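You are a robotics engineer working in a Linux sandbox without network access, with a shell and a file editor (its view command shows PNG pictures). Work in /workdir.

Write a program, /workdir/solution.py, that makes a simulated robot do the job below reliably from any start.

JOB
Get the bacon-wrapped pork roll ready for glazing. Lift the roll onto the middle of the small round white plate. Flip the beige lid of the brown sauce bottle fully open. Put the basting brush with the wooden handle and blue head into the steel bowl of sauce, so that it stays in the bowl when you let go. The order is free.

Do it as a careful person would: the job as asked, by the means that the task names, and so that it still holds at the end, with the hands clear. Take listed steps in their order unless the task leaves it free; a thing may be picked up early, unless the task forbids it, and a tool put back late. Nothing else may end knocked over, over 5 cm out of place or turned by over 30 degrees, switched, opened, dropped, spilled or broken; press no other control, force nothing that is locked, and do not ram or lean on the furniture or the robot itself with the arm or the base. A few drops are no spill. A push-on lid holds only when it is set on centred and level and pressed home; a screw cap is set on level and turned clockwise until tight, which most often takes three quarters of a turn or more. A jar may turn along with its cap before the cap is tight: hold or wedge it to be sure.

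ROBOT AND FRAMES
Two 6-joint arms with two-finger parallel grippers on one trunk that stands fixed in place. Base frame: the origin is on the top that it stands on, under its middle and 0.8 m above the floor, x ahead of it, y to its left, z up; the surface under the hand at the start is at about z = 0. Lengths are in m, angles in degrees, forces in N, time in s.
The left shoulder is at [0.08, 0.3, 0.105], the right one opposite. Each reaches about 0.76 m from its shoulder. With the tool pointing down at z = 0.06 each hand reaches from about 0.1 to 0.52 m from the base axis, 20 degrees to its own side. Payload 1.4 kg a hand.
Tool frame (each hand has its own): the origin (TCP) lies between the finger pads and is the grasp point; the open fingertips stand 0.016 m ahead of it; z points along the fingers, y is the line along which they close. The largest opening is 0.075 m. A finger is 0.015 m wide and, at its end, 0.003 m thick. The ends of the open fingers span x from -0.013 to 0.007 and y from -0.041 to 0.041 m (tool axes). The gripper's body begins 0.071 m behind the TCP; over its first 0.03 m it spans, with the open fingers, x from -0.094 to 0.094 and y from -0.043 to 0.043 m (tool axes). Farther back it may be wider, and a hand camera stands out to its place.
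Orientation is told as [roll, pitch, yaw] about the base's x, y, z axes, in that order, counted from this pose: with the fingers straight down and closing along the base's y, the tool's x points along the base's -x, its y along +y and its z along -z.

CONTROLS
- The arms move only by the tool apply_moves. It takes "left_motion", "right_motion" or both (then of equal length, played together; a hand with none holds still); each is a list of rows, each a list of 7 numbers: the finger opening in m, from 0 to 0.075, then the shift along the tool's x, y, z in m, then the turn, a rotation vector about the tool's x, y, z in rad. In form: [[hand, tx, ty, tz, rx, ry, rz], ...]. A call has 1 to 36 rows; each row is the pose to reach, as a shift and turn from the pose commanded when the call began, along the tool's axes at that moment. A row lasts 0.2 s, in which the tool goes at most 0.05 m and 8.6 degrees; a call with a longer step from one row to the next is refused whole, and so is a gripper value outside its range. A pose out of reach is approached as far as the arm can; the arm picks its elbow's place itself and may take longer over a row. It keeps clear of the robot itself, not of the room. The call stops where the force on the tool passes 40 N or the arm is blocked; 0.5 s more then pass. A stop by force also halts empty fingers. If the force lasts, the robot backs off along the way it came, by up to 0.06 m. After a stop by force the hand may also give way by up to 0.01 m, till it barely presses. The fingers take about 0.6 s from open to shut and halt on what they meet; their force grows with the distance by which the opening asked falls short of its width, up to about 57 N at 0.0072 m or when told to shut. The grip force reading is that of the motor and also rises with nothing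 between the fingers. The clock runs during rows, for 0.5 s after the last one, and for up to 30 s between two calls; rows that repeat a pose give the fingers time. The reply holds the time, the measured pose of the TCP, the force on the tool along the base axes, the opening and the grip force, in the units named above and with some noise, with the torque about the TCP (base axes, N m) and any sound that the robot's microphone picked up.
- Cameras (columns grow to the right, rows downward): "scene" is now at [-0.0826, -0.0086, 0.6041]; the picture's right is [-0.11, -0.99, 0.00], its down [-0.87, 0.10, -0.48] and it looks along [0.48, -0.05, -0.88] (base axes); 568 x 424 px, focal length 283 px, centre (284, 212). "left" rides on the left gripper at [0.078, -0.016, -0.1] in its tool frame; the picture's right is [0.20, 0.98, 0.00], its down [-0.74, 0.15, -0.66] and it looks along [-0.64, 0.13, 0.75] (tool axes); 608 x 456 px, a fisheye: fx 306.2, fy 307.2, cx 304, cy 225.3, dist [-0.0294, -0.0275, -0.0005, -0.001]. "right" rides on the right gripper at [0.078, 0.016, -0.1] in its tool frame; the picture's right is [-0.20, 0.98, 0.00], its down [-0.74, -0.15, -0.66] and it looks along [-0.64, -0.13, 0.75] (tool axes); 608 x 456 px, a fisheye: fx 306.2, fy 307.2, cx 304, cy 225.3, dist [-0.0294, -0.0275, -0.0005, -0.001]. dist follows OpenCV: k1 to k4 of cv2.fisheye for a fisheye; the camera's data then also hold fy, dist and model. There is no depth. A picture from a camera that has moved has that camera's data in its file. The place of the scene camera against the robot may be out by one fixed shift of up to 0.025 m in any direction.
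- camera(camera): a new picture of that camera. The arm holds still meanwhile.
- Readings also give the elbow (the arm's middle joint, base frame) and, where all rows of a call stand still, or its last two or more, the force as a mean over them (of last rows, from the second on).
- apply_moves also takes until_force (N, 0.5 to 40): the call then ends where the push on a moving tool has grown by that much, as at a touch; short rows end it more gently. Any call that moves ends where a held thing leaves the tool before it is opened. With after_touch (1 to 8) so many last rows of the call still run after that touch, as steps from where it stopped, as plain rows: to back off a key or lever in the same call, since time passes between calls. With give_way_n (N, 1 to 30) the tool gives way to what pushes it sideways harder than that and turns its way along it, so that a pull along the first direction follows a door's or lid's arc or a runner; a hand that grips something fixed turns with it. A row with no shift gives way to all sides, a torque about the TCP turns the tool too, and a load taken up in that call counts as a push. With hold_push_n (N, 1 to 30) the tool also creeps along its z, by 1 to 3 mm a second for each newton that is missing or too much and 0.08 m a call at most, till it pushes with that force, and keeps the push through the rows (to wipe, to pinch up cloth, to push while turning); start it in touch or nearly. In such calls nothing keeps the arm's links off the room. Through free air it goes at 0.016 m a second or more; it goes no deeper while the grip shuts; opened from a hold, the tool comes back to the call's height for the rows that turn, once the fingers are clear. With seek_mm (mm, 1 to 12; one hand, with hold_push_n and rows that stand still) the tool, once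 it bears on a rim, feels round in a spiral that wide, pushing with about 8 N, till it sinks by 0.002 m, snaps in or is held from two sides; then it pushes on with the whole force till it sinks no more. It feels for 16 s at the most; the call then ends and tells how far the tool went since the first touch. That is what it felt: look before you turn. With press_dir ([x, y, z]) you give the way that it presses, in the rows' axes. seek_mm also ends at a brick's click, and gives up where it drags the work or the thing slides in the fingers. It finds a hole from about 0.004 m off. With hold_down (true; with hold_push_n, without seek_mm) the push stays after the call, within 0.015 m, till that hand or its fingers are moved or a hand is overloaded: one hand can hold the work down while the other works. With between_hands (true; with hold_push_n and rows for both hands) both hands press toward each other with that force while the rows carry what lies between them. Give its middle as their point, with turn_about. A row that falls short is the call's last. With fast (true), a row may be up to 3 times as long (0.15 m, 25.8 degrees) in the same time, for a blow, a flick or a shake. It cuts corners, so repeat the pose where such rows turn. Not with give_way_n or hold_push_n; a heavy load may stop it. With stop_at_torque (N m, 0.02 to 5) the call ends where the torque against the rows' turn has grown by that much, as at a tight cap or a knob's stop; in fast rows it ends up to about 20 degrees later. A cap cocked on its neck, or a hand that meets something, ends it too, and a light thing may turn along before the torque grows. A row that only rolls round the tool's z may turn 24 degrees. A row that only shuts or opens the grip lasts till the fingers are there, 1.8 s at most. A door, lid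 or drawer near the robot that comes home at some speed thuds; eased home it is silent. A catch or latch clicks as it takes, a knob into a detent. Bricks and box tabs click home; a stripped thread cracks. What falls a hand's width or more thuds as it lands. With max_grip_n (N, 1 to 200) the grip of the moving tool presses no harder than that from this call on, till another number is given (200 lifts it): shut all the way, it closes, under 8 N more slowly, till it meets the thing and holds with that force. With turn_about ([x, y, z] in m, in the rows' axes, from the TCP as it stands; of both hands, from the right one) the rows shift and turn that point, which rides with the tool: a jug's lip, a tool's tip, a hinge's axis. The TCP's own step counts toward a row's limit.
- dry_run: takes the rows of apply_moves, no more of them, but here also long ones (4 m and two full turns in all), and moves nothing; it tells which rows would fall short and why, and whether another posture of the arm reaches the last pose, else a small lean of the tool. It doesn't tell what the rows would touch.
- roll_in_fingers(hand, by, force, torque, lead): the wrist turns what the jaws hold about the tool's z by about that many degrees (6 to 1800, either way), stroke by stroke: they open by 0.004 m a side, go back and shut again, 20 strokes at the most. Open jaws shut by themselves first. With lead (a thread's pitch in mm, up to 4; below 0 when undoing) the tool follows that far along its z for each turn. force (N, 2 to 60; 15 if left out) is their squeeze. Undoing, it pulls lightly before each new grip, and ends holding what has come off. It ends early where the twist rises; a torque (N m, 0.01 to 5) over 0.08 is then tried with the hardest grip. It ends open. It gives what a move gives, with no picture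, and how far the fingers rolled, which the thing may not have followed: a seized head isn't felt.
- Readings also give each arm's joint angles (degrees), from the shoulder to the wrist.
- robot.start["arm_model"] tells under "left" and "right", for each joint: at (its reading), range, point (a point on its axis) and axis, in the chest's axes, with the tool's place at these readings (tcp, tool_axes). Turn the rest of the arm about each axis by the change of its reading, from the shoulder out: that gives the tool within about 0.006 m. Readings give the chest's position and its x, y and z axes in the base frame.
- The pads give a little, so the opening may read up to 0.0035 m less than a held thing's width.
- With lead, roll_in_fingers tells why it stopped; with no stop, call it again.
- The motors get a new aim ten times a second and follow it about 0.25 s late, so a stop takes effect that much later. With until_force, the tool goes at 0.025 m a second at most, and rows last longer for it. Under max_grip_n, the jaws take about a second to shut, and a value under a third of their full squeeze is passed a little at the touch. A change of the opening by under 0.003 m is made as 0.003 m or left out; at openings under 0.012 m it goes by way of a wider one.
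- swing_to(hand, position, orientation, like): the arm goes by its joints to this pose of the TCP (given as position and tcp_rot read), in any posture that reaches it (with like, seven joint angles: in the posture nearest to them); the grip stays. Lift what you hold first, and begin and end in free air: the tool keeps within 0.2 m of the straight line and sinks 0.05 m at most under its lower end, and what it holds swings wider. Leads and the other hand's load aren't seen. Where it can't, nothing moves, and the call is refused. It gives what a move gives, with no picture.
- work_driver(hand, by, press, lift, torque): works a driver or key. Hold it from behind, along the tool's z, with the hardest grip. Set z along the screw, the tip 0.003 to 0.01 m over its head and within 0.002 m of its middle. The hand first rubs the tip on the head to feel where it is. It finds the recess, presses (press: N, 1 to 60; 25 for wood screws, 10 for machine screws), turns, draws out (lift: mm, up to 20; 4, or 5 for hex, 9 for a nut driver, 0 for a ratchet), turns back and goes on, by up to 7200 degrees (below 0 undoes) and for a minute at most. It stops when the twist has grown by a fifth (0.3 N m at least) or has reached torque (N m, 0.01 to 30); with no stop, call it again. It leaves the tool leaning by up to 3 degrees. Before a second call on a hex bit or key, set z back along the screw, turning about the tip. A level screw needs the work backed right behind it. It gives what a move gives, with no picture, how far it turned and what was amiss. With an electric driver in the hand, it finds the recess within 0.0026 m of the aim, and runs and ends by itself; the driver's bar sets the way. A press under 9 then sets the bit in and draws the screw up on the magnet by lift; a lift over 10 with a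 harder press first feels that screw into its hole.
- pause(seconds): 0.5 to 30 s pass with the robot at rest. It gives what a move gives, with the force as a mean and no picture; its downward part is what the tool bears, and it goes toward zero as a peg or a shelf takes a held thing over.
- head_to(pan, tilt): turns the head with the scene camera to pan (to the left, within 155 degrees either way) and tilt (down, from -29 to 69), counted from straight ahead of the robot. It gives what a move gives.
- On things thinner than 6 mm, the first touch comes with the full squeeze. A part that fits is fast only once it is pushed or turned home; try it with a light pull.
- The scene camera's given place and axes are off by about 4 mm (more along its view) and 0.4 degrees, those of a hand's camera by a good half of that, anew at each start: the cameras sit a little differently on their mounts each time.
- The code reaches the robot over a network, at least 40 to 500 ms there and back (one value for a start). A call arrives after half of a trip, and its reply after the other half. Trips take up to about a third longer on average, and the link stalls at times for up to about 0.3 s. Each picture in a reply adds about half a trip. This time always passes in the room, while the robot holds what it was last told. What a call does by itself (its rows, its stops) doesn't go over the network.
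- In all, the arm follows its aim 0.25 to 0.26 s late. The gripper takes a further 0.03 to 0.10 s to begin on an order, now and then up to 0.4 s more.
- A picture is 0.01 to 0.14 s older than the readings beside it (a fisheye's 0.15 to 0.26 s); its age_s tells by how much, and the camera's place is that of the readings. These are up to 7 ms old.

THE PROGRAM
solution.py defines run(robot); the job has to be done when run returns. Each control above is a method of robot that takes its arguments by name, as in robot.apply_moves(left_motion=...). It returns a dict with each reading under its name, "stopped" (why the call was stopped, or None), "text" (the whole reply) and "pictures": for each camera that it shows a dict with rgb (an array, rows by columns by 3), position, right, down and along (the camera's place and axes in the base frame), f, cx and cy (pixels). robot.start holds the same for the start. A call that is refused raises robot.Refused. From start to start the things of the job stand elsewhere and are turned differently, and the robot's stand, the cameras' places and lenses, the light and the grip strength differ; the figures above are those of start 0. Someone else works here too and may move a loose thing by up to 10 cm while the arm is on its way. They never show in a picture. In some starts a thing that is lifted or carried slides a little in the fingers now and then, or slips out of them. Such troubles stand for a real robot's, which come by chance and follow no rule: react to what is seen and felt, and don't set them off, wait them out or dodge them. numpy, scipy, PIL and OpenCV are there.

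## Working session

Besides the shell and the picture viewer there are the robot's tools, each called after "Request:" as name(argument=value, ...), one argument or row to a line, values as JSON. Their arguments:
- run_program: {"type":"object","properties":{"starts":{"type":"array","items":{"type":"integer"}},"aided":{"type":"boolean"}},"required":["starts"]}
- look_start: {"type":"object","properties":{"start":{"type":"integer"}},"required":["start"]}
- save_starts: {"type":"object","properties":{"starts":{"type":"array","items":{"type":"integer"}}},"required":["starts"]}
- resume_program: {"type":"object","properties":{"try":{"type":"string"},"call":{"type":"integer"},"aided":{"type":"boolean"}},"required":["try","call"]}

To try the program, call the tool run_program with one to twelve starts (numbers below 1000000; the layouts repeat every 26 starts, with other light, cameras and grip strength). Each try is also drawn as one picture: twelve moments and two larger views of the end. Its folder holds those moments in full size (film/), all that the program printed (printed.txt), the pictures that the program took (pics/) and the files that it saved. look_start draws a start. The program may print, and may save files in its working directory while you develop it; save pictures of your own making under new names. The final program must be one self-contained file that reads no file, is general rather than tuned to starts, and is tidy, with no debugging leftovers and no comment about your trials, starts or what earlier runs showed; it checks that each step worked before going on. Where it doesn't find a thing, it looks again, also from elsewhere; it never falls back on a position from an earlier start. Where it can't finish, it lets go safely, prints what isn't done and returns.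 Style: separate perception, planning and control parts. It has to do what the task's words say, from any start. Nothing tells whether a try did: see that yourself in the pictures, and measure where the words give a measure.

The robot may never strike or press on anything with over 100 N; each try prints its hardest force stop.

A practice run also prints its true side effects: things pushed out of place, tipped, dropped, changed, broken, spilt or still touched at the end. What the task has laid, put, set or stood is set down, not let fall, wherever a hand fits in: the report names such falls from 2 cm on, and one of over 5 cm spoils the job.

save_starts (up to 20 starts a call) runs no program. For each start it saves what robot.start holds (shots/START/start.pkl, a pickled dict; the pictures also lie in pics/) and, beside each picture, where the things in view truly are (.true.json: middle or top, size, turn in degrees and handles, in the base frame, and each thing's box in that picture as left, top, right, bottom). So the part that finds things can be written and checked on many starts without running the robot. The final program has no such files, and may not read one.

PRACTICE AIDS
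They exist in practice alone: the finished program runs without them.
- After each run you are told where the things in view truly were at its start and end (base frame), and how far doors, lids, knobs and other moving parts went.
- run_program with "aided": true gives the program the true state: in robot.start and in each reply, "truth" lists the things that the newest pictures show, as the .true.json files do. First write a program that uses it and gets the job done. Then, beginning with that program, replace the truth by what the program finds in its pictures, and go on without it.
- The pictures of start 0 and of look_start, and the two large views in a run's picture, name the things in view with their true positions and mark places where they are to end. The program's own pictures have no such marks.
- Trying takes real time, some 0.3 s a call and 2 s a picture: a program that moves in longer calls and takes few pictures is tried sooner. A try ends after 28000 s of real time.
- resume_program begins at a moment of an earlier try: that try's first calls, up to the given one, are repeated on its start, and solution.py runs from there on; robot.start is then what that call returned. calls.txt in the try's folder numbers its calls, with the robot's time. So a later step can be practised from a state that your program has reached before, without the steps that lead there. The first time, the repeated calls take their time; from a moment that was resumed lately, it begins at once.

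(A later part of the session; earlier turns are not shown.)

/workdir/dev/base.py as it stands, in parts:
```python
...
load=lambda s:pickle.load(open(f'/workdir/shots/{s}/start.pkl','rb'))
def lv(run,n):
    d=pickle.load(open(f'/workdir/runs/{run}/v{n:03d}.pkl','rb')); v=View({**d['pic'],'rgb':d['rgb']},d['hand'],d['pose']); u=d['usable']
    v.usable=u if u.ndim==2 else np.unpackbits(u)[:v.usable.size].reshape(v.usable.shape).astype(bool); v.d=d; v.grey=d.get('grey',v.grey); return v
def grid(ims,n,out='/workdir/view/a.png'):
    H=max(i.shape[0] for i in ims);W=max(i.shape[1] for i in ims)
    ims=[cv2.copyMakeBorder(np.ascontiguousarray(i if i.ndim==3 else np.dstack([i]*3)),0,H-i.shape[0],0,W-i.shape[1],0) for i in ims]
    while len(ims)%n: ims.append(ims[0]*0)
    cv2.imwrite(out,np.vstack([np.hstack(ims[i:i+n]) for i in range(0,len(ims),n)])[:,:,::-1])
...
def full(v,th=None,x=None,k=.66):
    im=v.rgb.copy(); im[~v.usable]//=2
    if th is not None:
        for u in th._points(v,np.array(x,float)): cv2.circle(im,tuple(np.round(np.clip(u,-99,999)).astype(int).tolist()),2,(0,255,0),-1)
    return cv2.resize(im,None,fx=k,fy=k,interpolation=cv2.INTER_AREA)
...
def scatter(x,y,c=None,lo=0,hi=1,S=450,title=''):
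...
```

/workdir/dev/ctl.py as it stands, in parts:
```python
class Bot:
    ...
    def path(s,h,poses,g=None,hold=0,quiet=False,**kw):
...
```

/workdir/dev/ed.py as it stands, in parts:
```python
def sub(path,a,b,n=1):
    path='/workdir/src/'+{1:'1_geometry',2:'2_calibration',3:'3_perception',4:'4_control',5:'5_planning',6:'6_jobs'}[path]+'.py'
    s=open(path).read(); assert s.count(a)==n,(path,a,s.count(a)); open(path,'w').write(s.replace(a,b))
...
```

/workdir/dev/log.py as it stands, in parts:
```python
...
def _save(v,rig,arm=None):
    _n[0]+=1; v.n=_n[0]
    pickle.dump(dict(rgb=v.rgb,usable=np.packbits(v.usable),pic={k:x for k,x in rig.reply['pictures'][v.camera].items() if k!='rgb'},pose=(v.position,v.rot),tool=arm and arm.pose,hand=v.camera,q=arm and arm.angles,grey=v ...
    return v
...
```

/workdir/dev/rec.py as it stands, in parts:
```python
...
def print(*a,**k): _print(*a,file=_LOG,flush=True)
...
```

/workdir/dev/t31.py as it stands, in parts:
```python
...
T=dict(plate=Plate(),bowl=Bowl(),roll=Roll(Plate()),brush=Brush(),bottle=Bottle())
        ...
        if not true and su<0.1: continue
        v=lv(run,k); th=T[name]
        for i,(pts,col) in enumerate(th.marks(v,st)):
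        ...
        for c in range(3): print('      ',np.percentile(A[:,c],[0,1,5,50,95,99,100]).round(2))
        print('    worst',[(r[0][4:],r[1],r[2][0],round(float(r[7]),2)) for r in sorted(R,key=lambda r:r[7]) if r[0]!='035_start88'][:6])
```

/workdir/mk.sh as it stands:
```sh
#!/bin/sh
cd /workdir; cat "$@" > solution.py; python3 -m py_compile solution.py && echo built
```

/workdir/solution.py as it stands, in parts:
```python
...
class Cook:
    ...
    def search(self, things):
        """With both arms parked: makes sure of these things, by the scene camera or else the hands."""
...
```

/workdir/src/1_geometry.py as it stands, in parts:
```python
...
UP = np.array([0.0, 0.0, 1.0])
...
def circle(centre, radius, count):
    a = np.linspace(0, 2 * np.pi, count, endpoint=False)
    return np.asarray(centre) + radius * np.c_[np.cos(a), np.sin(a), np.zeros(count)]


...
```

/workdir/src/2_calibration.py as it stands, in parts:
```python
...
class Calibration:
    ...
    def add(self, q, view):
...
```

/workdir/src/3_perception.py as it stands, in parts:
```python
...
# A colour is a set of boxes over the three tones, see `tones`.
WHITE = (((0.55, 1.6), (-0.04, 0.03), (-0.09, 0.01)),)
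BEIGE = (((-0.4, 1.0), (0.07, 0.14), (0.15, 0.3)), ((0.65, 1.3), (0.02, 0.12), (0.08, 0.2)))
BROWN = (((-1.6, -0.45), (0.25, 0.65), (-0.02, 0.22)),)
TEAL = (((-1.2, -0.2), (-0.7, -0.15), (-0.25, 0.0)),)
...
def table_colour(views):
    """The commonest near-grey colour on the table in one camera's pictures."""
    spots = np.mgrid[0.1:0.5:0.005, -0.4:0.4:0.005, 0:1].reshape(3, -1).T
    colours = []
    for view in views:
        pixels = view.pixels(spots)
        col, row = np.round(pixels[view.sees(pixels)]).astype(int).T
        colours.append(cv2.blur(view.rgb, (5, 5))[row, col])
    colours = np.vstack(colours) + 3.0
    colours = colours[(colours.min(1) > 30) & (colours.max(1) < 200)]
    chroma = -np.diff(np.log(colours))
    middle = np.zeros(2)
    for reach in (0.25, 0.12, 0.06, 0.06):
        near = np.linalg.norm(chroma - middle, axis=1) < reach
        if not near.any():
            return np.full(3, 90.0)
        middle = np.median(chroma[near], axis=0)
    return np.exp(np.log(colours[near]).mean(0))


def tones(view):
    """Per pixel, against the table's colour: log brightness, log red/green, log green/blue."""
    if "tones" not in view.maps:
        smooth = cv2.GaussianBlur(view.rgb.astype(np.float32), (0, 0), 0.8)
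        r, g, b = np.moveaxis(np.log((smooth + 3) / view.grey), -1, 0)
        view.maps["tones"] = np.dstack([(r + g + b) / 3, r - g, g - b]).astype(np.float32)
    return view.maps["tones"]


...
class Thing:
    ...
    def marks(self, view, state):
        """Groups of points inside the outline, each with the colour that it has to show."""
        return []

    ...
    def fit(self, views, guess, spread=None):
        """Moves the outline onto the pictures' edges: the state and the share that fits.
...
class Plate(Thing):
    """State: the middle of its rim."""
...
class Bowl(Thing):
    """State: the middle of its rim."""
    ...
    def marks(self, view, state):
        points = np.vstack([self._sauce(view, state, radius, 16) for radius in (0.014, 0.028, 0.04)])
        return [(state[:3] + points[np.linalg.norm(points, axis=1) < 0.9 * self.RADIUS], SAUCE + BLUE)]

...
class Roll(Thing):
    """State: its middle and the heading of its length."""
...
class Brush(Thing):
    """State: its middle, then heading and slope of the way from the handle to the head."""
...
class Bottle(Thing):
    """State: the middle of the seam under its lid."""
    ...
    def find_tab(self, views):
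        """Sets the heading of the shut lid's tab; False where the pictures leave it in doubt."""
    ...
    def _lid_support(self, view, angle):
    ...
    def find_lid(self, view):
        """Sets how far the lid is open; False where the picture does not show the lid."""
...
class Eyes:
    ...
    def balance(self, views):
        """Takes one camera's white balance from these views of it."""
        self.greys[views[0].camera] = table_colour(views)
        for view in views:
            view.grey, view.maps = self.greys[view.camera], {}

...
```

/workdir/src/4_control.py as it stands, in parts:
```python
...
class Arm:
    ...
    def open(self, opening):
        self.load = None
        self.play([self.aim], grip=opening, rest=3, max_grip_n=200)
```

```bash
cd /workdir && cat > dev/t33.py <<'E'
exec(open('/workdir/dev/base.py').read())
rows=[]
for d in sorted(glob.glob('/workdir/runs/0[23][0-9]_start*')):
    run=os.path.basename(d)
    if not os.path.exists(d+'/v016.pkl') or run.startswith('034'): continue
    for cam,ks in (('left',(2,5,6)),('right',(9,12,13))):
        try: V=[lv(run,k) for k in ks]
        except Exception: continue
        if V[0].camera!=cam: continue
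        dark=np.mean([np.median(v.rgb[380:410,250:350].mean(-1)) for v in V])
        top=np.mean([np.percentile(v.rgb[v.usable].mean(-1),99) for v in V])
        rows.append((run,cam,dark,table_colour(V).mean(),top))
rows={(r[0].split('start')[1],r[1]):r for r in rows}.values()
A=np.array([r[2:] for r in rows]); print(len(A)); print(np.percentile(A,[0,2,10,50,90,98,100],axis=0).round(0))
ratio=np.log((A[:,1]+3)/(A[:,0]+3)); print(np.percentile(ratio,[0,2,10,50,90,98,100]).round(2))
R=list(rows)
for i in np.argsort(ratio)[[0,1,2,-6,-5,-4,-3,-2,-1]]: print(R[i][:2],A[i].round(0),ratio[i].round(2))
E
python dev/t33.py
```

```text
152
[[  7.  71. 114.]
 [ 18.  76. 186.]
 [ 22.  82. 214.]
 [ 29.  91. 232.]
 [ 36. 101. 250.]
 [ 40. 103. 254.]
 [ 42. 108. 255.]]
[0.64 0.73 0.81 1.09 1.37 1.52 2.08]
('035_start95', 'left') [ 42.  81. 246.] 0.64
('032_start66', 'left') [ 42.  87. 253.] 0.69
('023_start40', 'left') [ 39.  83. 242.] 0.72
('033_start80', 'right') [ 18.  92. 203.] 1.52
('032_start67', 'right') [ 19.  98. 204.] 1.52
('033_start75', 'right') [ 20. 102. 206.] 1.52
('035_start94', 'right') [ 17.  97. 185.] 1.59
('030_start58', 'right') [ 10.  78. 153.] 1.84
('035_start88', 'right') [  7.  73. 114.] 2.08
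```

```bash
cd /workdir && cat > dev/t34.py <<'E'
exec(open('/workdir/dev/base.py').read())
import re
# support of logged finds when the pictures are made darker / harder
def tf(mode):
    rng=np.random.default_rng(0)
    if mode=='same': return lambda a:a
    g,o={'dark':(.55,-9),'hard':(.8,-16),'flat':(.8,18)}[mode]
    return lambda a:np.clip(a*g+o+rng.normal(0,1,a.shape),0,255).astype(np.uint8)
runs=sys.argv[2:]
for mode in sys.argv[1].split(','):
    f=tf(mode); res={}
    for run in runs:
        def lw(k):
            v=lv(run,k); v.rgb=f(v.rgb); v.maps={}; return v
        sv={'left':[lw(k) for k in range(1,8)],'right':[lw(k) for k in range(8,15)],'scene':[lw(15)]}
        grey={c:table_colour(vs) for c,vs in sv.items()}
        pl=Plate(); T=dict(plate=pl,bowl=Bowl(),roll=Roll(pl),brush=Brush(),bottle=Bottle()); seen=set()
        for l in open(f'/workdir/runs/{run}/log.txt'):
            m=re.match(r'\s+detect (\w+) v(\d+) (\w+) \[(.*?)\] ([\d.]+)',l)
            if not m: continue
            name,k,cam,st,su=m[1],int(m[2]),m[3],np.array(m[4].split(),float),float(m[5])
            if name=='plate': pl.state=st
            if (name,k) in seen or k in(7,14) or k>60 or cam=='scene' or (su<.55 and name!='bottle'): continue
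            seen.add((name,k)); v=lw(k); v.grey=grey[cam]
            s2,u2=T[name].fit([v],st); res.setdefault(name,[]).append((u2,np.linalg.norm(s2[:2]-st[:2])))
    print(mode)
    for n,r in res.items():
        r=np.array(r); print('  ',n,len(r),'pass %.2f'%(r[:,0]>=T[n].enough).mean(),np.percentile(r[:,0],[0,10,25,50]).round(2),'shift90 %.4f'%np.percentile(r[:,1],90))
E
time python dev/t34.py same,dark,hard,flat 035_start8{5,6,7,9} 035_start9{0,1,2,3} 033_start74
```

```text
same
   roll 37 pass 1.00 [0.74 0.76 0.81 0.85] shift90 0.0009
   plate 19 pass 1.00 [0.62 0.73 0.76 0.79] shift90 0.0003
   brush 38 pass 1.00 [0.7  0.72 0.88 0.94] shift90 0.0043
   bowl 18 pass 1.00 [0.71 0.73 0.74 0.79] shift90 0.0002
   bottle 81 pass 1.00 [0.68 0.71 0.75 0.82] shift90 0.0009
dark
   roll 37 pass 0.57 [0.17 0.32 0.43 0.57] shift90 0.0165
   plate 19 pass 0.89 [0.   0.56 0.72 0.78] shift90 0.0003
   brush 38 pass 0.92 [0.18 0.59 0.75 0.91] shift90 0.0212
   bowl 18 pass 0.61 [0.41 0.54 0.69 0.75] shift90 0.0008
   bottle 81 pass 0.10 [0. 0. 0. 0.] shift90 0.0073
hard
   roll 37 pass 0.41 [0.18 0.25 0.32 0.44] shift90 0.0278
   plate 19 pass 1.00 [0.62 0.73 0.75 0.79] shift90 0.0003
   brush 38 pass 0.79 [0.07 0.46 0.69 0.78] shift90 0.0174
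   bowl 18 pass 0.56 [0.24 0.33 0.56 0.71] shift90 0.0016
   bottle 81 pass 0.04 [0. 0. 0. 0.] shift90 0.0125
flat
   roll 37 pass 1.00 [0.56 0.7  0.78 0.82] shift90 0.0033
   plate 19 pass 1.00 [0.64 0.73 0.76 0.79] shift90 0.0003
   brush 38 pass 1.00 [0.65 0.7  0.78 0.91] shift90 0.0089
   bowl 18 pass 1.00 [0.71 0.73 0.75 0.81] shift90 0.0003
   bottle 81 pass 1.00 [0.61 0.68 0.81 0.85] shift90 0.0020
real	0m52.049s
user	0m51.008s
sys	0m1.171s
```

```bash
cd /workdir && cat > dev/t35.py <<'E'
exec(open('/workdir/dev/base.py').read())
rows=pickle.load(open('/tmp/marks.pk','rb'))
stat={}
for run in sorted({r[0] for r in rows}):
    for cam,ks in (('left',range(1,8)),('right',range(8,15)),('scene',[15])):
        V=[lv(run,k) for k in ks]
        if V[0].camera!=cam: continue
        px=np.vstack([cv2.blur(v.rgb,(5,5))[v.usable][::20] for v in V]).mean(1)
        stat[run,cam]=(np.mean([np.median(v.rgb[380:410,250:350].mean(-1)) for v in V]),np.percentile(px,2),np.percentile(px,10),table_colour(V).mean(),np.mean([v.rgb[:12,:12].mean() for v in V]))
pickle.dump(stat,open('/tmp/stat.pk','wb'))
ims=[]
for name,i,c in (('bottle',1,1),('bottle',0,2),('brush',0,2),('roll',0,2)):
    P=[]
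    for (run,cam),s in stat.items():
        R=[r[6] for r in rows if r[0]==run and r[2]==cam and r[3]==name and r[4]==i]
        if R and cam!='scene': P.append((*s,np.median(R,0)[c],cam=='left'))
    P=np.array(P)
    ims.append(scatter(P[:,0]/P[:,3],P[:,5],P[:,6],S=330,title=f'{name}{i} c{c} vs grip/table'))
    ims.append(scatter(P[:,1]/P[:,3],P[:,5],P[:,6],S=330,title='p2/table'))
grid(ims,4)
for k in [('035_start88','right'),('035_start88','left'),('030_start58','right'),('035_start95','left'),('035_start88','scene')]: print(k,np.round(stat[k],1))
print(np.percentile([s for (r,c),s in stat.items() if c=='scene'],[0,10,50,90,100],axis=0).round(1))
E
python dev/t35.py
```

```text
('035_start88', 'right') [ 7.4  6.3 13.7 75.2  1.1]
('035_start88', 'left') [33.5 23.3 36.  85.3  0.4]
('030_start58', 'right') [11.4 10.  19.7 80.7  0.5]
('035_start95', 'left') [38.8 24.  37.  80.1  0.7]
('035_start88', 'scene') [102.3  30.   48.  107.7 160.7]
[[ 81.7  20.7  35.   91.1  34.9]
 [ 90.5  23.2  38.4  93.9  56.2]
 [ 99.7  28.7  46.3 103.9 135. ]
 [122.7  33.3  53.7 115.9 253.9]
 [136.3  40.   64.7 128.1 254.8]]
```

View /workdir/view/a.png

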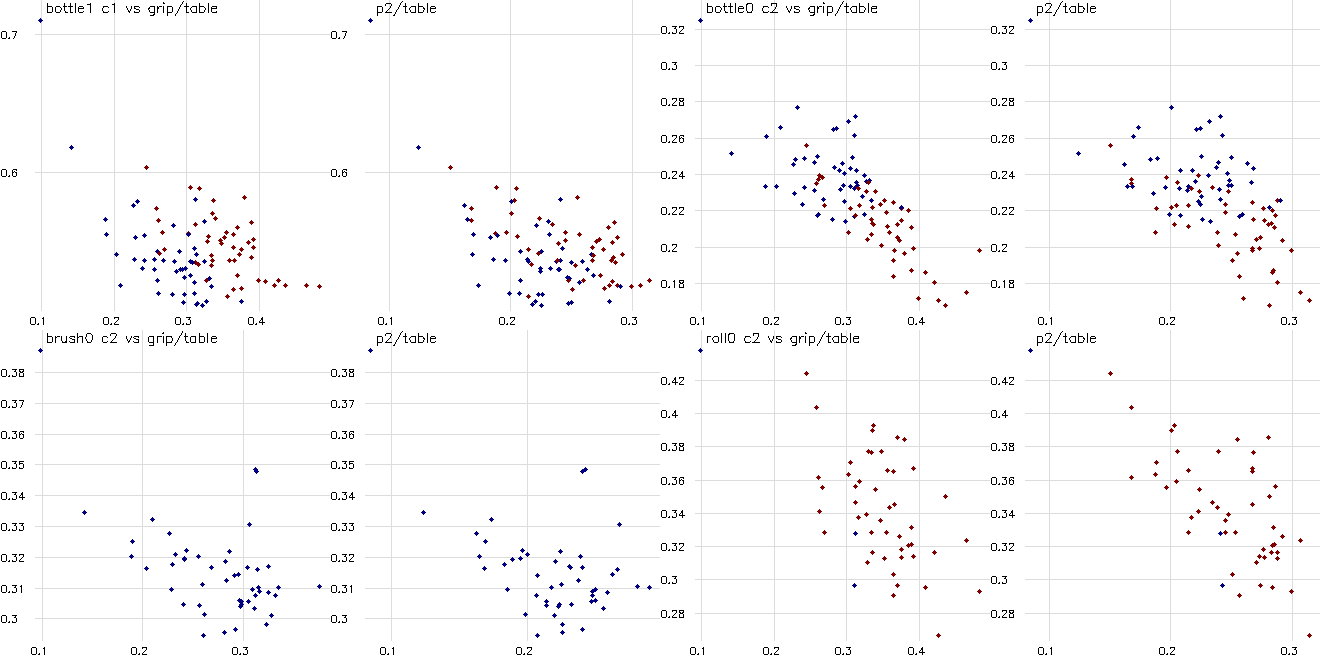

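```bash
cd /workdir && grep -n "grey\|table_colour" src/*.py; sed -n '/^class View/,/^def /p' src/1_geometry.py; sed -n '/^class Eyes/,$p' src/3_perception.py src/4_control.py | head -70; cat dev/ed.py
```

```text
src/1_geometry.py:203:        self.grey = np.full(3, 90.0)
src/2_calibration.py:69:def find_fingertips(greys, expected):
src/2_calibration.py:71:    stack = np.percentile(greys, 80, axis=0).astype(np.float32)
src/2_calibration.py:102:        grey = cv2.cvtColor(view.rgb, cv2.COLOR_RGB2GRAY)
src/2_calibration.py:103:        keys, codes = self.sift.detectAndCompute(grey, view.usable.astype(np.uint8))
src/2_calibration.py:115:        self.shots.append({"hand": view.camera, "q": q, "grey": grey, "rays": rays, "codes": codes})
src/2_calibration.py:150:            greys = [shot["grey"] for shot in self.shots if shot["hand"] == hand]
src/2_calibration.py:151:            found = find_fingertips(greys, model.tip_pixels()) if len(greys) > 3 else None
src/3_perception.py:25:def table_colour(views):
src/3_perception.py:26:    """The commonest near-grey colour on the table in one camera's pictures."""
src/3_perception.py:49:        r, g, b = np.moveaxis(np.log((smooth + 3) / view.grey), -1, 0)
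src/3_perception.py:697:        self.greys = {}
src/3_perception.py:703:        view.grey = self.greys.get(arm.hand, view.grey)
src/3_perception.py:709:        if "scene" not in self.greys:
src/3_perception.py:711:        view.grey = self.greys["scene"]
src/3_perception.py:716:        self.greys[views[0].camera] = table_colour(views)
src/3_perception.py:718:            view.grey, view.maps = self.greys[view.camera], {}
class View:
    """A picture with its camera's model and pose."""

    def __init__(self, picture, camera="scene", pose=None):
        self.camera = camera
        self.rgb = np.asarray(picture["rgb"])
        self.focal = np.array([picture["f"], picture.get("fy", picture["f"])], float)
        self.centre = np.array([picture["cx"], picture["cy"]]) - 0.5
        self.dist = picture["dist"] if picture.get("model") == "fisheye" else None
        axes = np.column_stack([picture["right"], picture["down"], picture["along"]])
        told = np.array(picture["position"], float), Rotation.from_matrix(axes).as_matrix()
        self.position, self.rot = told if pose is None else pose
        self.grey = np.full(3, 90.0)
        self.maps = {}
        self.usable = np.ones(self.rgb.shape[:2], bool)
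        if self.dist is not None:
            rows, cols = np.indices(self.usable.shape)
            self.usable = np.hypot(cols - self.centre[0], rows - self.centre[1]) < 0.96 * self.focal[0]

    def _bend(self, theta):
        k, t = self.dist, theta * theta
        return theta * (1 + t * (k[0] + t * (k[1] + t * (k[2] + t * k[3]))))

    def pixels_of_local(self, p):
        if self.dist is None:
            return p[..., :2] / np.maximum(p[..., 2:], 1e-4) * self.focal + self.centre
        r = np.maximum(np.hypot(p[..., 0], p[..., 1]), 1e-9)
        theta = np.arctan2(r, p[..., 2])
        bent = np.where(theta < 1.4, self._bend(theta), 4.0)
        return p[..., :2] * (bent / r)[..., None] * self.focal + self.centre

    def local_rays(self, pixels):
        m = (np.asarray(pixels, float) - self.centre) / self.focal
        if self.dist is None:
            return unit(np.concatenate([m, np.ones_like(m[..., :1])], -1))
        r = np.maximum(np.linalg.norm(m, axis=-1, keepdims=True), 1e-9)
        table = np.linspace(0, 1.4, 700)
        theta = np.interp(r, self._bend(table), table)
        return np.concatenate([m * np.sin(theta) / r, np.cos(theta)], -1)

    def pixels(self, points):
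        return self.pixels_of_local((np.asarray(points, float) - self.position) @ self.rot)

    def scale(self, point):
        """Pixels per metre at that point."""
        return self.focal[0] / np.linalg.norm(point - self.position)

    def sees(self, pixels):
        col, row = np.moveaxis(np.round(np.clip(pixels, -9, 9999)).astype(int), -1, 0)
        height, width = self.usable.shape
        inside = (col >= 1) & (col < width - 1) & (row >= 1) & (row < height - 1)
        return inside & self.usable[np.clip(row, 0, height - 1), np.clip(col, 0, width - 1)]

    def without(self, spheres):
        """The same view, less what these spheres cover."""
        covered = np.zeros(self.usable.shape, np.uint8)
        for sphere in spheres[(spheres[:, :3] - self.position) @ self.rot[:, 2] > 0.03]:
            col, row = np.round(self.pixels(sphere[:3])).astype(int).tolist()
            cv2.circle(covered, (col, row), int(2 + 1.25 * sphere[3] * self.scale(sphere[:3])), 1, -1)
        view = copy(self)
        view.usable = self.usable & (covered == 0)
        return view

class Eyes:
    """Turns pictures into views, with each camera's calibrated pose and white balance."""

    def __init__(self, rig):
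        self.rig = rig
        self.greys = {}
        self.scene_shift = np.zeros(3)

    def hand(self, arm):
        view = View(self.rig.picture(arm.hand), arm.hand, arm.model.camera_pose(arm.angles))
        view.usable &= ~arm.model.gripper_mask(arm.opening)
        view.grey = self.greys.get(arm.hand, view.grey)
        return view

    def scene(self):
        view = View(self.rig.picture("scene"))
        view.position = view.position + self.scene_shift
        if "scene" not in self.greys:
            self.balance([view])
        view.grey = self.greys["scene"]
        return view

    def balance(self, views):
        """Takes one camera's white balance from these views of it."""
        self.greys[views[0].camera] = table_colour(views)
        for view in views:
            view.grey, view.maps = self.greys[view.camera], {}

    def align_scene(self, view, things):
        """Shifts the scene camera so that it sees the things where the hands do."""
        matrix, vector = 0.01 * np.eye(3), np.zeros(3)
        for thing in things:
            state, support = thing.detect([view], thing.place[:2], NEARBY / 2)
            if support >= thing.enough and flat_distance(state, thing.place) < 0.045:
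                ray = unit(state[:3] - view.position)
                across = np.eye(3) - np.outer(ray, ray)
                matrix += across
                vector += across @ (thing.place - view.position)
        self.scene_shift = self.scene_shift + np.linalg.solve(matrix, vector)


# ---------------------------------------------------------------------------
# Control: moves in true poses, gripping, pictures
# ---------------------------------------------------------------------------

MAX_ROWS = 36
# Paces: the longest shift and turn in one row.
BRISK = (0.036, 7.5)
GENTLE = (0.015, 4.0)
SLOW = (0.005, 2.0)
JOINT_STIFFNESS = np.array([200.0, 250.0, 250.0, 22.0, 15.0, 20.0])

Load = namedtuple("Load", "thing pose")  # a held thing and its pose in the tool frame


class Rig:
    """The robot with its newest readings."""

    def __init__(self, robot):
        self.robot = robot
        self.reply = robot.start
        self.models = {hand: HandModel(robot.start, hand) for hand in HANDS}
        self.arms = [Arm(self, hand) for hand in HANDS]

    def other(self, arm):
        return self.arms[1 - self.arms.index(arm)]

    def call(self, control, **arguments):
        try:
            reply = getattr(self.robot, control)(**arguments)
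def sub(path,a,b,n=1):
    path='/workdir/src/'+{1:'1_geometry',2:'2_calibration',3:'3_perception',4:'4_control',5:'5_planning',6:'6_jobs'}[path]+'.py'
    s=open(path).read(); assert s.count(a)==n,(path,a,s.count(a)); open(path,'w').write(s.replace(a,b))
def between(path,a,b,new):
    path='/workdir/src/'+{1:'1_geometry',2:'2_calibration',3:'3_perception',4:'4_control',5:'5_planning',6:'6_jobs'}[path]+'.py'
    s=open(path).read(); assert s.count(a)==1,(a,s.count(a)); i=s.index(a); j=s.index(b,i); open(path,'w').write(s[:i]+new+s[j:])
```

```bash
cd /workdir && cat > /tmp/e.py <<'E'
exec(open('/workdir/dev/ed.py').read())
sub(1,"        self.grey = np.full(3, 90.0)\n","        self.grey, self.lift = np.full(3, 90.0), 3.0  # the table's colour; what is added to the pixels\n")
sub(3,'''def tones(view):''','''def colour_balance(views):
    """One camera's `grey` and `lift`. Crushed shadows would make dark colours look too strong."""
    grey = table_colour(views)
    darkest = np.percentile(np.vstack([cv2.blur(view.rgb, (5, 5))[view.usable] for view in views]).mean(1), 2)
    lift = 3 + 1.25 * max(0.0, 0.2 * grey.mean() - darkest)
    return grey + lift, lift


def tones(view):''')
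sub(3,"    colours = np.vstack(colours) + 3.0\n    colours = colours[(colours.min(1) > 30) & (colours.max(1) < 200)]","    colours = np.vstack(colours).astype(float)\n    colours = colours[(colours.min(1) > 27) & (colours.max(1) < 197)]")
sub(3,"(smooth + 3) / view.grey","(smooth + view.lift) / view.grey")
sub(3,"        self.greys = {}\n","        self.balances = {}\n")
sub(3,"        view.grey = self.greys.get(arm.hand, view.grey)\n","        view.grey, view.lift = self.balances.get(arm.hand, (view.grey, view.lift))\n")
sub(3,'''        if "scene" not in self.greys:
            self.balance([view])
        view.grey = self.greys["scene"]
''','''        if "scene" not in self.balances:
            self.balance([view])
        view.grey, view.lift = self.balances["scene"]
''')
sub(3,'''        self.greys[views[0].camera] = table_colour(views)
        for view in views:
            view.grey, view.maps = self.greys[view.camera], {}
''','''        grey, lift = self.balances[views[0].camera] = colour_balance(views)
        for view in views:
            view.grey, view.lift, view.maps = grey, lift, {}
''')
E
python /tmp/e.py
sed -i 's/grey=v.grey,/grey=v.grey,lift=v.lift,/' dev/log.py
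sed -i "s/v.grey=d.get('grey',v.grey); return v/v.grey=d.get('grey',v.grey); v.lift=d.get('lift',3.0); return v/" dev/base.py
sed -i 's/grey={c:table_colour(vs)/grey={c:colour_balance(vs)/; s/v.grey=grey\[cam\]/v.grey,v.lift=grey[cam]/' dev/t34.py
(python dev/t34.py same,dark,hard 035_start8{5,6,7,9} 035_start9{0,1,2,3} 033_start74 > /tmp/a.txt &  python dev/t34.py same 035_start88 030_start58 > /tmp/b.txt; wait); cat /tmp/a.txt /tmp/b.txt
```

```text
same
   roll 37 pass 1.00 [0.74 0.76 0.81 0.85] shift90 0.0011
   plate 19 pass 1.00 [0.62 0.73 0.76 0.79] shift90 0.0003
   brush 38 pass 1.00 [0.67 0.73 0.88 0.94] shift90 0.0037
   bowl 18 pass 1.00 [0.71 0.73 0.74 0.79] shift90 0.0002
   bottle 81 pass 1.00 [0.69 0.71 0.76 0.82] shift90 0.0009
dark
   roll 37 pass 1.00 [0.6  0.7  0.76 0.82] shift90 0.0097
   plate 19 pass 0.63 [0.   0.   0.3  0.72] shift90 0.0007
   brush 38 pass 1.00 [0.65 0.72 0.87 0.94] shift90 0.0151
   bowl 18 pass 1.00 [0.73 0.74 0.76 0.8 ] shift90 0.0004
   bottle 81 pass 0.99 [0.44 0.7  0.77 0.84] shift90 0.0018
hard
   roll 37 pass 1.00 [0.69 0.73 0.79 0.82] shift90 0.0077
   plate 19 pass 1.00 [0.62 0.73 0.76 0.79] shift90 0.0003
   brush 38 pass 1.00 [0.67 0.72 0.88 0.94] shift90 0.0136
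   bowl 18 pass 1.00 [0.73 0.75 0.76 0.8 ] shift90 0.0004
   bottle 81 pass 0.91 [0.01 0.7  0.74 0.85] shift90 0.0017
same
   roll 8 pass 1.00 [0.81 0.81 0.83 0.85] shift90 0.0005
   plate 4 pass 1.00 [0.78 0.78 0.79 0.82] shift90 0.0002
   brush 8 pass 1.00 [0.71 0.73 0.88 0.95] shift90 0.0041
   bowl 4 pass 1.00 [0.74 0.75 0.77 0.79] shift90 0.0002
   bottle 27 pass 0.96 [0.   0.64 0.68 0.78] shift90 0.0062
```

```bash
cd /workdir && python - <<'E'
s=open('dev/t31.py').read()
s=s.replace("    seen=set()\n","    seen=set()\n    if run.startswith('034'): continue\n    bal={c:colour_balance([lv(run,k) for k in ks]) for c,ks in (('left',range(1,8)),('right',range(8,15)),('scene',[15]))}\n")
s=s.replace("v=lv(run,k); th=T[name]","v=lv(run,k); th=T[name]; v.grey,v.lift=bal[cam]")
s=s.replace("rows=[]\n","rows=[]\nPlate.marks=lambda s,v,x:[(circle(x[:3]-0.003*UP,0.09,30),WHITE)]\n",1)
s=s.replace(" if r[0]!='035_start88'","")
open('dev/t31.py','w').write(s)
E
python dev/t31.py
```

```text
plate 0 155 like pct [0.09 0.43 0.69 0.75 0.87] support [0.58 0.62 0.73 0.88 1.  ]
       [0.22 0.57 0.66 0.84 1.04 1.09 1.13]
       [-0.1  -0.09 -0.01  0.    0.01  0.03  0.04]
       [-0.08 -0.07 -0.06 -0.05 -0.03 -0.02 -0.01]
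    worst [('start88', 84, 'r', 0.09), ('start84', 17, 's', 0.43), ('start84', 16, 's', 0.43), ('start84', 15, 's', 0.43), ('start83', 63, 'l', 0.5), ('start83', 98, 'l', 0.68)]
bowl 0 181 like pct [0.34 0.36 0.39 0.42 0.53] support [0.38 0.53 0.62 0.7  0.84]
       [-1.25 -1.1  -1.   -0.73  0.23  0.33  0.42]
       [0.06 0.22 0.26 0.47 0.71 0.72 0.73]
       [-0.14 -0.13 -0.11 -0.03  0.31  0.31  0.34]
    worst [('start59', 35, 's', 0.34), ('start74', 46, 's', 0.35), ('start94', 35, 's', 0.36), ('start54', 37, 's', 0.37), ('start54', 48, 's', 0.37), ('start59', 46, 's', 0.37)]
roll 0 252 like pct [0.56 0.72 0.81 0.86 0.92] support [0.53 0.73 0.79 0.84 0.87]
       [-0.85 -0.79 -0.67 -0.33 -0.13 -0.01  0.04]
       [0.3  0.35 0.38 0.41 0.45 0.46 0.46]
       [0.2  0.22 0.24 0.32 0.42 0.45 0.47]
    worst [('start80', 26, 'l', 0.56), ('start89', 24, 'l', 0.72), ('start69', 24, 'l', 0.72), ('start62', 24, 'l', 0.73), ('start60', 24, 'l', 0.73), ('start83', 24, 'l', 0.73)]
brush 0 492 like pct [0.34 0.91 1.   1.   1.  ] support [0.11 0.14 0.36 0.72 0.97]
       [-0.6  -0.27 -0.03  0.25  0.37  0.43  0.51]
       [0.22 0.23 0.23 0.26 0.27 0.28 0.29]
       [0.25 0.26 0.28 0.31 0.34 0.36 0.37]
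    worst [('start75', 32, 'r', 0.34), ('start67', 32, 'r', 0.35), ('start88', 32, 'r', 0.64), ('start91', 33, 'r', 0.9), ('start74', 33, 'r', 0.9), ('start83', 129, 'r', 0.92)]
brush 1 468 like pct [0.08 0.11 0.27 0.82 1.  ] support [0.11 0.14 0.36 0.71 0.97]
       [-0.65 -0.53 -0.38 -0.04  0.19  0.28  0.36]
       [-0.33 -0.31 -0.27 -0.19 -0.04 -0.02 -0.02]
       [-0.6  -0.56 -0.53 -0.44 -0.39 -0.37 -0.34]
    worst [('start56', 48, 's', 0.08), ('start56', 37, 's', 0.09), ('start62', 35, 's', 0.1), ('start74', 46, 's', 0.1), ('start94', 46, 's', 0.1), ('start90', 46, 's', 0.11)]
bottle 0 530 like pct [0.45 0.63 0.99 1.   1.  ] support [0.02 0.14 0.68 0.75 0.82]
       [-0.59 -0.54 -0.37  0.01  0.47  0.52  0.57]
       [0.09 0.09 0.09 0.11 0.12 0.13 0.13]
       [0.16 0.17 0.18 0.22 0.26 0.27 0.28]
    worst [('start88', 92, 'r', 0.45), ('start88', 97, 'r', 0.46), ('start88', 66, 'r', 0.49), ('start88', 40, 'r', 0.55), ('start88', 48, 'r', 0.56), ('start88', 90, 'r', 0.62)]
bottle 1 530 like pct [0.59 0.72 0.82 0.91 0.99] support [0.02 0.14 0.68 0.75 0.82]
       [-1.53 -1.44 -1.37 -1.06 -0.59 -0.51 -0.45]
       [0.35 0.37 0.42 0.53 0.57 0.59 0.62]
       [0.03 0.05 0.09 0.17 0.22 0.23 0.25]
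    worst [('start60', 39, 'r', 0.59), ('start60', 38, 'r', 0.62), ('start69', 38, 'r', 0.65), ('start54', 40, 'r', 0.71), ('start79', 37, 'l', 0.71), ('start52', 38, 'r', 0.72)]
```

```bash
cd /workdir && cat > /tmp/e.py <<'E'
exec(open('/workdir/dev/ed.py').read())
sub(3,"WHITE = (((0.55, 1.6), (-0.04, 0.03), (-0.09, 0.01)),)","WHITE = (((0.5, 1.6), (-0.06, 0.03), (-0.09, 0.01)),)")
sub(3,"BEIGE = (((-0.4, 1.0), (0.07","BEIGE = (((-0.6, 1.0), (0.07")
sub(3,"(0.25, 0.65), (-0.02, 0.22)),)","(0.25, 0.65), (-0.02, 0.25)),)")
E
python /tmp/e.py
cat > dev/t36.py <<'E'
exec(open('/workdir/dev/base.py').read())
import re
# replays find_lid / find_tab on logged views with the present colours
for d in sorted(glob.glob('/workdir/runs/03[35]_start*'))[int(sys.argv[1])::2]:
    run=os.path.basename(d)
    bal={c:colour_balance([lv(run,k) for k in ks]) for c,ks in (('left',range(1,8)),('right',range(8,15)),('scene',[15]))}
    def lw(k):
        v=lv(run,k); v.grey,v.lift=bal[v.camera]; return v
    b=Bottle(); out=[]; ks=[]
    for l in open(d+'/log.txt'):
        m=re.match(r'\s+detect bottle v(\d+) (\w+) \[(.*?)\] ([\d.]+)',l)
        if m:
            k=int(m[1]); st=np.array(m[3].split(),float)
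            if k>17 and m[2]!='scene' and float(m[4])>.55: ks.append(k)
        m=re.match(r'\s+observe bottle True \[(.*?)\]',l)
        if m: b.state=np.array(m[1].split(),float)
        m=re.match(r'\s+find_tab (\w+) ([\d.]+)',l)
        if m: ok=b.find_tab([lw(15)]+[lw(j) for j in ks[-2:]]); out.append(('tab',m[2],ok,b.tab)); b.tab=float(m[2])
        m=re.match(r'\s+find_lid (\w+) ([\d.]+)',l)
        if m:
            v=lw(k); ok=b.find_lid(v); out.append((int(float(m[2])),int(b.angle),round(float(b._lid_support(v,b.angle)),2)))
    print(run[9:],*out)
E
(python dev/t34.py same,hard 035_start8{5,6,7,8,9} 035_start9{0,1,2,3} 033_start74 > /tmp/a.txt &  python dev/t36.py 0 > /tmp/b.txt; python dev/t36.py 1 >> /tmp/b.txt; wait); cat /tmp/a.txt /tmp/b.txt
```

```text
same
   roll 41 pass 1.00 [0.74 0.76 0.81 0.85] shift90 0.0010
   plate 21 pass 1.00 [0.62 0.73 0.76 0.79] shift90 0.0003
   brush 42 pass 1.00 [0.67 0.73 0.88 0.94] shift90 0.0032
   bowl 20 pass 1.00 [0.71 0.73 0.74 0.79] shift90 0.0002
   bottle 99 pass 0.98 [0.02 0.7  0.76 0.84] shift90 0.0014
hard
   roll 41 pass 1.00 [0.69 0.71 0.79 0.82] shift90 0.0040
   plate 21 pass 1.00 [0.62 0.73 0.76 0.79] shift90 0.0003
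   brush 42 pass 0.93 [0.04 0.7  0.76 0.94] shift90 0.0131
   bowl 20 pass 0.95 [0.39 0.74 0.76 0.79] shift90 0.0005
   bottle 99 pass 0.82 [0.   0.   0.7  0.85] shift90 0.0021
73 ('tab', '179.0', True, 179.0) (2, 0, 0.52) (62, 62, 0.78) (150, 150, 0.89) (150, 150, 0.85)
75 ('tab', '179.0', True, 179.0) (0, 0, 0.58) (36, 36, 0.87) (152, 152, 0.73) (152, 152, 0.71)
77 ('tab', '177.0', True, 177.0) (2, 2, 0.54) (34, 34, 0.85) (148, 148, 0.69) (148, 148, 0.73)
79 ('tab', '178.0', True, 178.0) (2, 2, 0.53) (38, 38, 0.9) (148, 148, 0.74) (148, 148, 0.73)
81 ('tab', '179.0', True, 179.0) (0, 0, 0.54) (60, 60, 0.81) (150, 150, 0.92) (150, 150, 0.81)
83 ('tab', '179.0', True, 179.0) (0, 0, 0.58) (32, 32, 0.82) (152, 152, 0.68) (150, 150, 0.69)
85 ('tab', '178.0', True, 178.0) (0, 0, 0.57) (36, 36, 0.89) (150, 150, 0.81) (150, 150, 0.76)
87 ('tab', '179.0', True, 179.0) (0, 0, 0.53) (34, 34, 0.84) (152, 152, 0.87) (150, 150, 0.88)
89 ('tab', '177.0', True, 177.0) (0, 0, 0.52) (34, 34, 0.81) (154, 154, 0.73) (152, 152, 0.68)
91 ('tab', '179.0', True, 179.0) (2, 2, 0.52) (36, 38, 0.84) (150, 150, 0.65) (148, 148, 0.65)
93 ('tab', '180.0', True, 180.0) (0, 0, 0.59) (62, 60, 0.76) (150, 150, 0.83) (150, 150, 0.81)
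95 ('tab', '178.0', True, 179.0) (0, 0, 0.57) (36, 36, 0.77) (154, 154, 0.67) (152, 152, 0.62)
74 ('tab', '179.0', True, 179.0) (0, 0, 0.6) (30, 30, 0.89) (150, 150, 0.85) (150, 150, 0.89)
76 ('tab', '180.0', True, 179.0) (2, 2, 0.48) (88, 88, 0.54) (150, 150, 0.62) (150, 150, 0.83)
78 ('tab', '177.0', True, 178.0) (0, 0, 0.62) (84, 84, 0.66) (150, 150, 0.88) (150, 150, 0.83)
80 ('tab', '178.0', True, 178.0) (0, 0, 0.56) (34, 34, 0.89) (152, 152, 0.76) (152, 152, 0.77)
82 ('tab', '178.0', True, 178.0) (2, 2, 0.53) (32, 32, 0.87) (150, 152, 0.77) (150, 150, 0.82)
84 ('tab', '179.0', True, 179.0) (0, 0, 0.59) (50, 50, 0.9) (150, 150, 0.92) (150, 150, 0.91)
86 ('tab', '179.0', True, 179.0) (0, 0, 0.59) (36, 36, 0.89) (152, 152, 0.78) (152, 152, 0.76)
88 ('tab', '177.0', True, 177.0) ('tab', '178.0', True, 178.0) (0, 0, 0.57) (34, 34, 0.81) (152, 152, 0.79) (150, 150, 0.66)
90 ('tab', '177.0', True, 177.0) (0, 0, 0.58) (72, 72, 0.8) (150, 150, 0.69) (150, 150, 0.89)
92 ('tab', '180.0', True, 181.0) (0, 0, 0.47) (42, 42, 0.92) (148, 148, 0.71) (148, 148, 0.69)
94 ('tab', '177.0', True, 178.0) (2, 2, 0.53) (34, 34, 0.92) (146, 146, 0.65) (148, 148, 0.58)
96 ('tab', '181.0', True, 180.0) (2, 2, 0.49) (80, 78, 0.77) (150, 150, 0.92) (150, 148, 0.78)
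```

```bash
cd /workdir && ./mk.sh src/[1-6]_*.py && python - <<'E'
import ast,re,collections
s=open('/workdir/solution.py').read(); t=ast.parse(s)
defs=set()
for n in ast.walk(t):
    if isinstance(n,(ast.FunctionDef,ast.ClassDef)): defs.add(n.name)
    if isinstance(n,ast.Name) and isinstance(n.ctx,ast.Store): defs.add(n.id)
    if isinstance(n,ast.Attribute) and isinstance(n.ctx,ast.Store): defs.add(n.attr)
    if isinstance(n,ast.alias): defs.add((n.asname or n.name).split('.')[0])
    if isinstance(n,ast.arg): defs.add(n.arg)
used=collections.Counter()
for n in ast.walk(t):
    if isinstance(n,ast.Name) and isinstance(n.ctx,ast.Load): used[n.id]+=1
    if isinstance(n,ast.Attribute) and isinstance(n.ctx,ast.Load): used[n.attr]+=1
print('unused',sorted(d for d in defs if not used[d]))
print('long',[(i+1,len(l)) for i,l in enumerate(s.split('\n')) if len(l)>118])
print([l for l in s.split('\n') if re.search(r'\bopen\(|pickle|import |print\(',l)])
E
./mk.sh src/[1-6]_*.py dev/log.py
```

```text
built
unused ['_']
long [(1040, 125)]
['from collections import namedtuple', 'from copy import copy', 'from functools import partial', 'from itertools import combinations, cycle, permutations, product', 'import cv2', 'import numpy as np', 'from scipy import ndimage', 'from scipy.optimize import least_squares', 'from scipy.spatial import cKDTree', 'from scipy.spatial.distance import cdist', 'from scipy.spatial.transform import Rotation', '    def open(self, opening):', '            arm.open(arm.opening + 0.026)', '                print(f"Parking: {trouble}.")', '            arm.open(width)', '            arm.open(grasp.opening)', '        arm.open(arm.opening + 0.026)', '        plan.holder.open(FULL_OPENING)', '                print(f"{title}: {trouble}.")', '    print("Not done: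 " + "; ".join(undone) + "." if undone else "All three steps are done.")']
built
```

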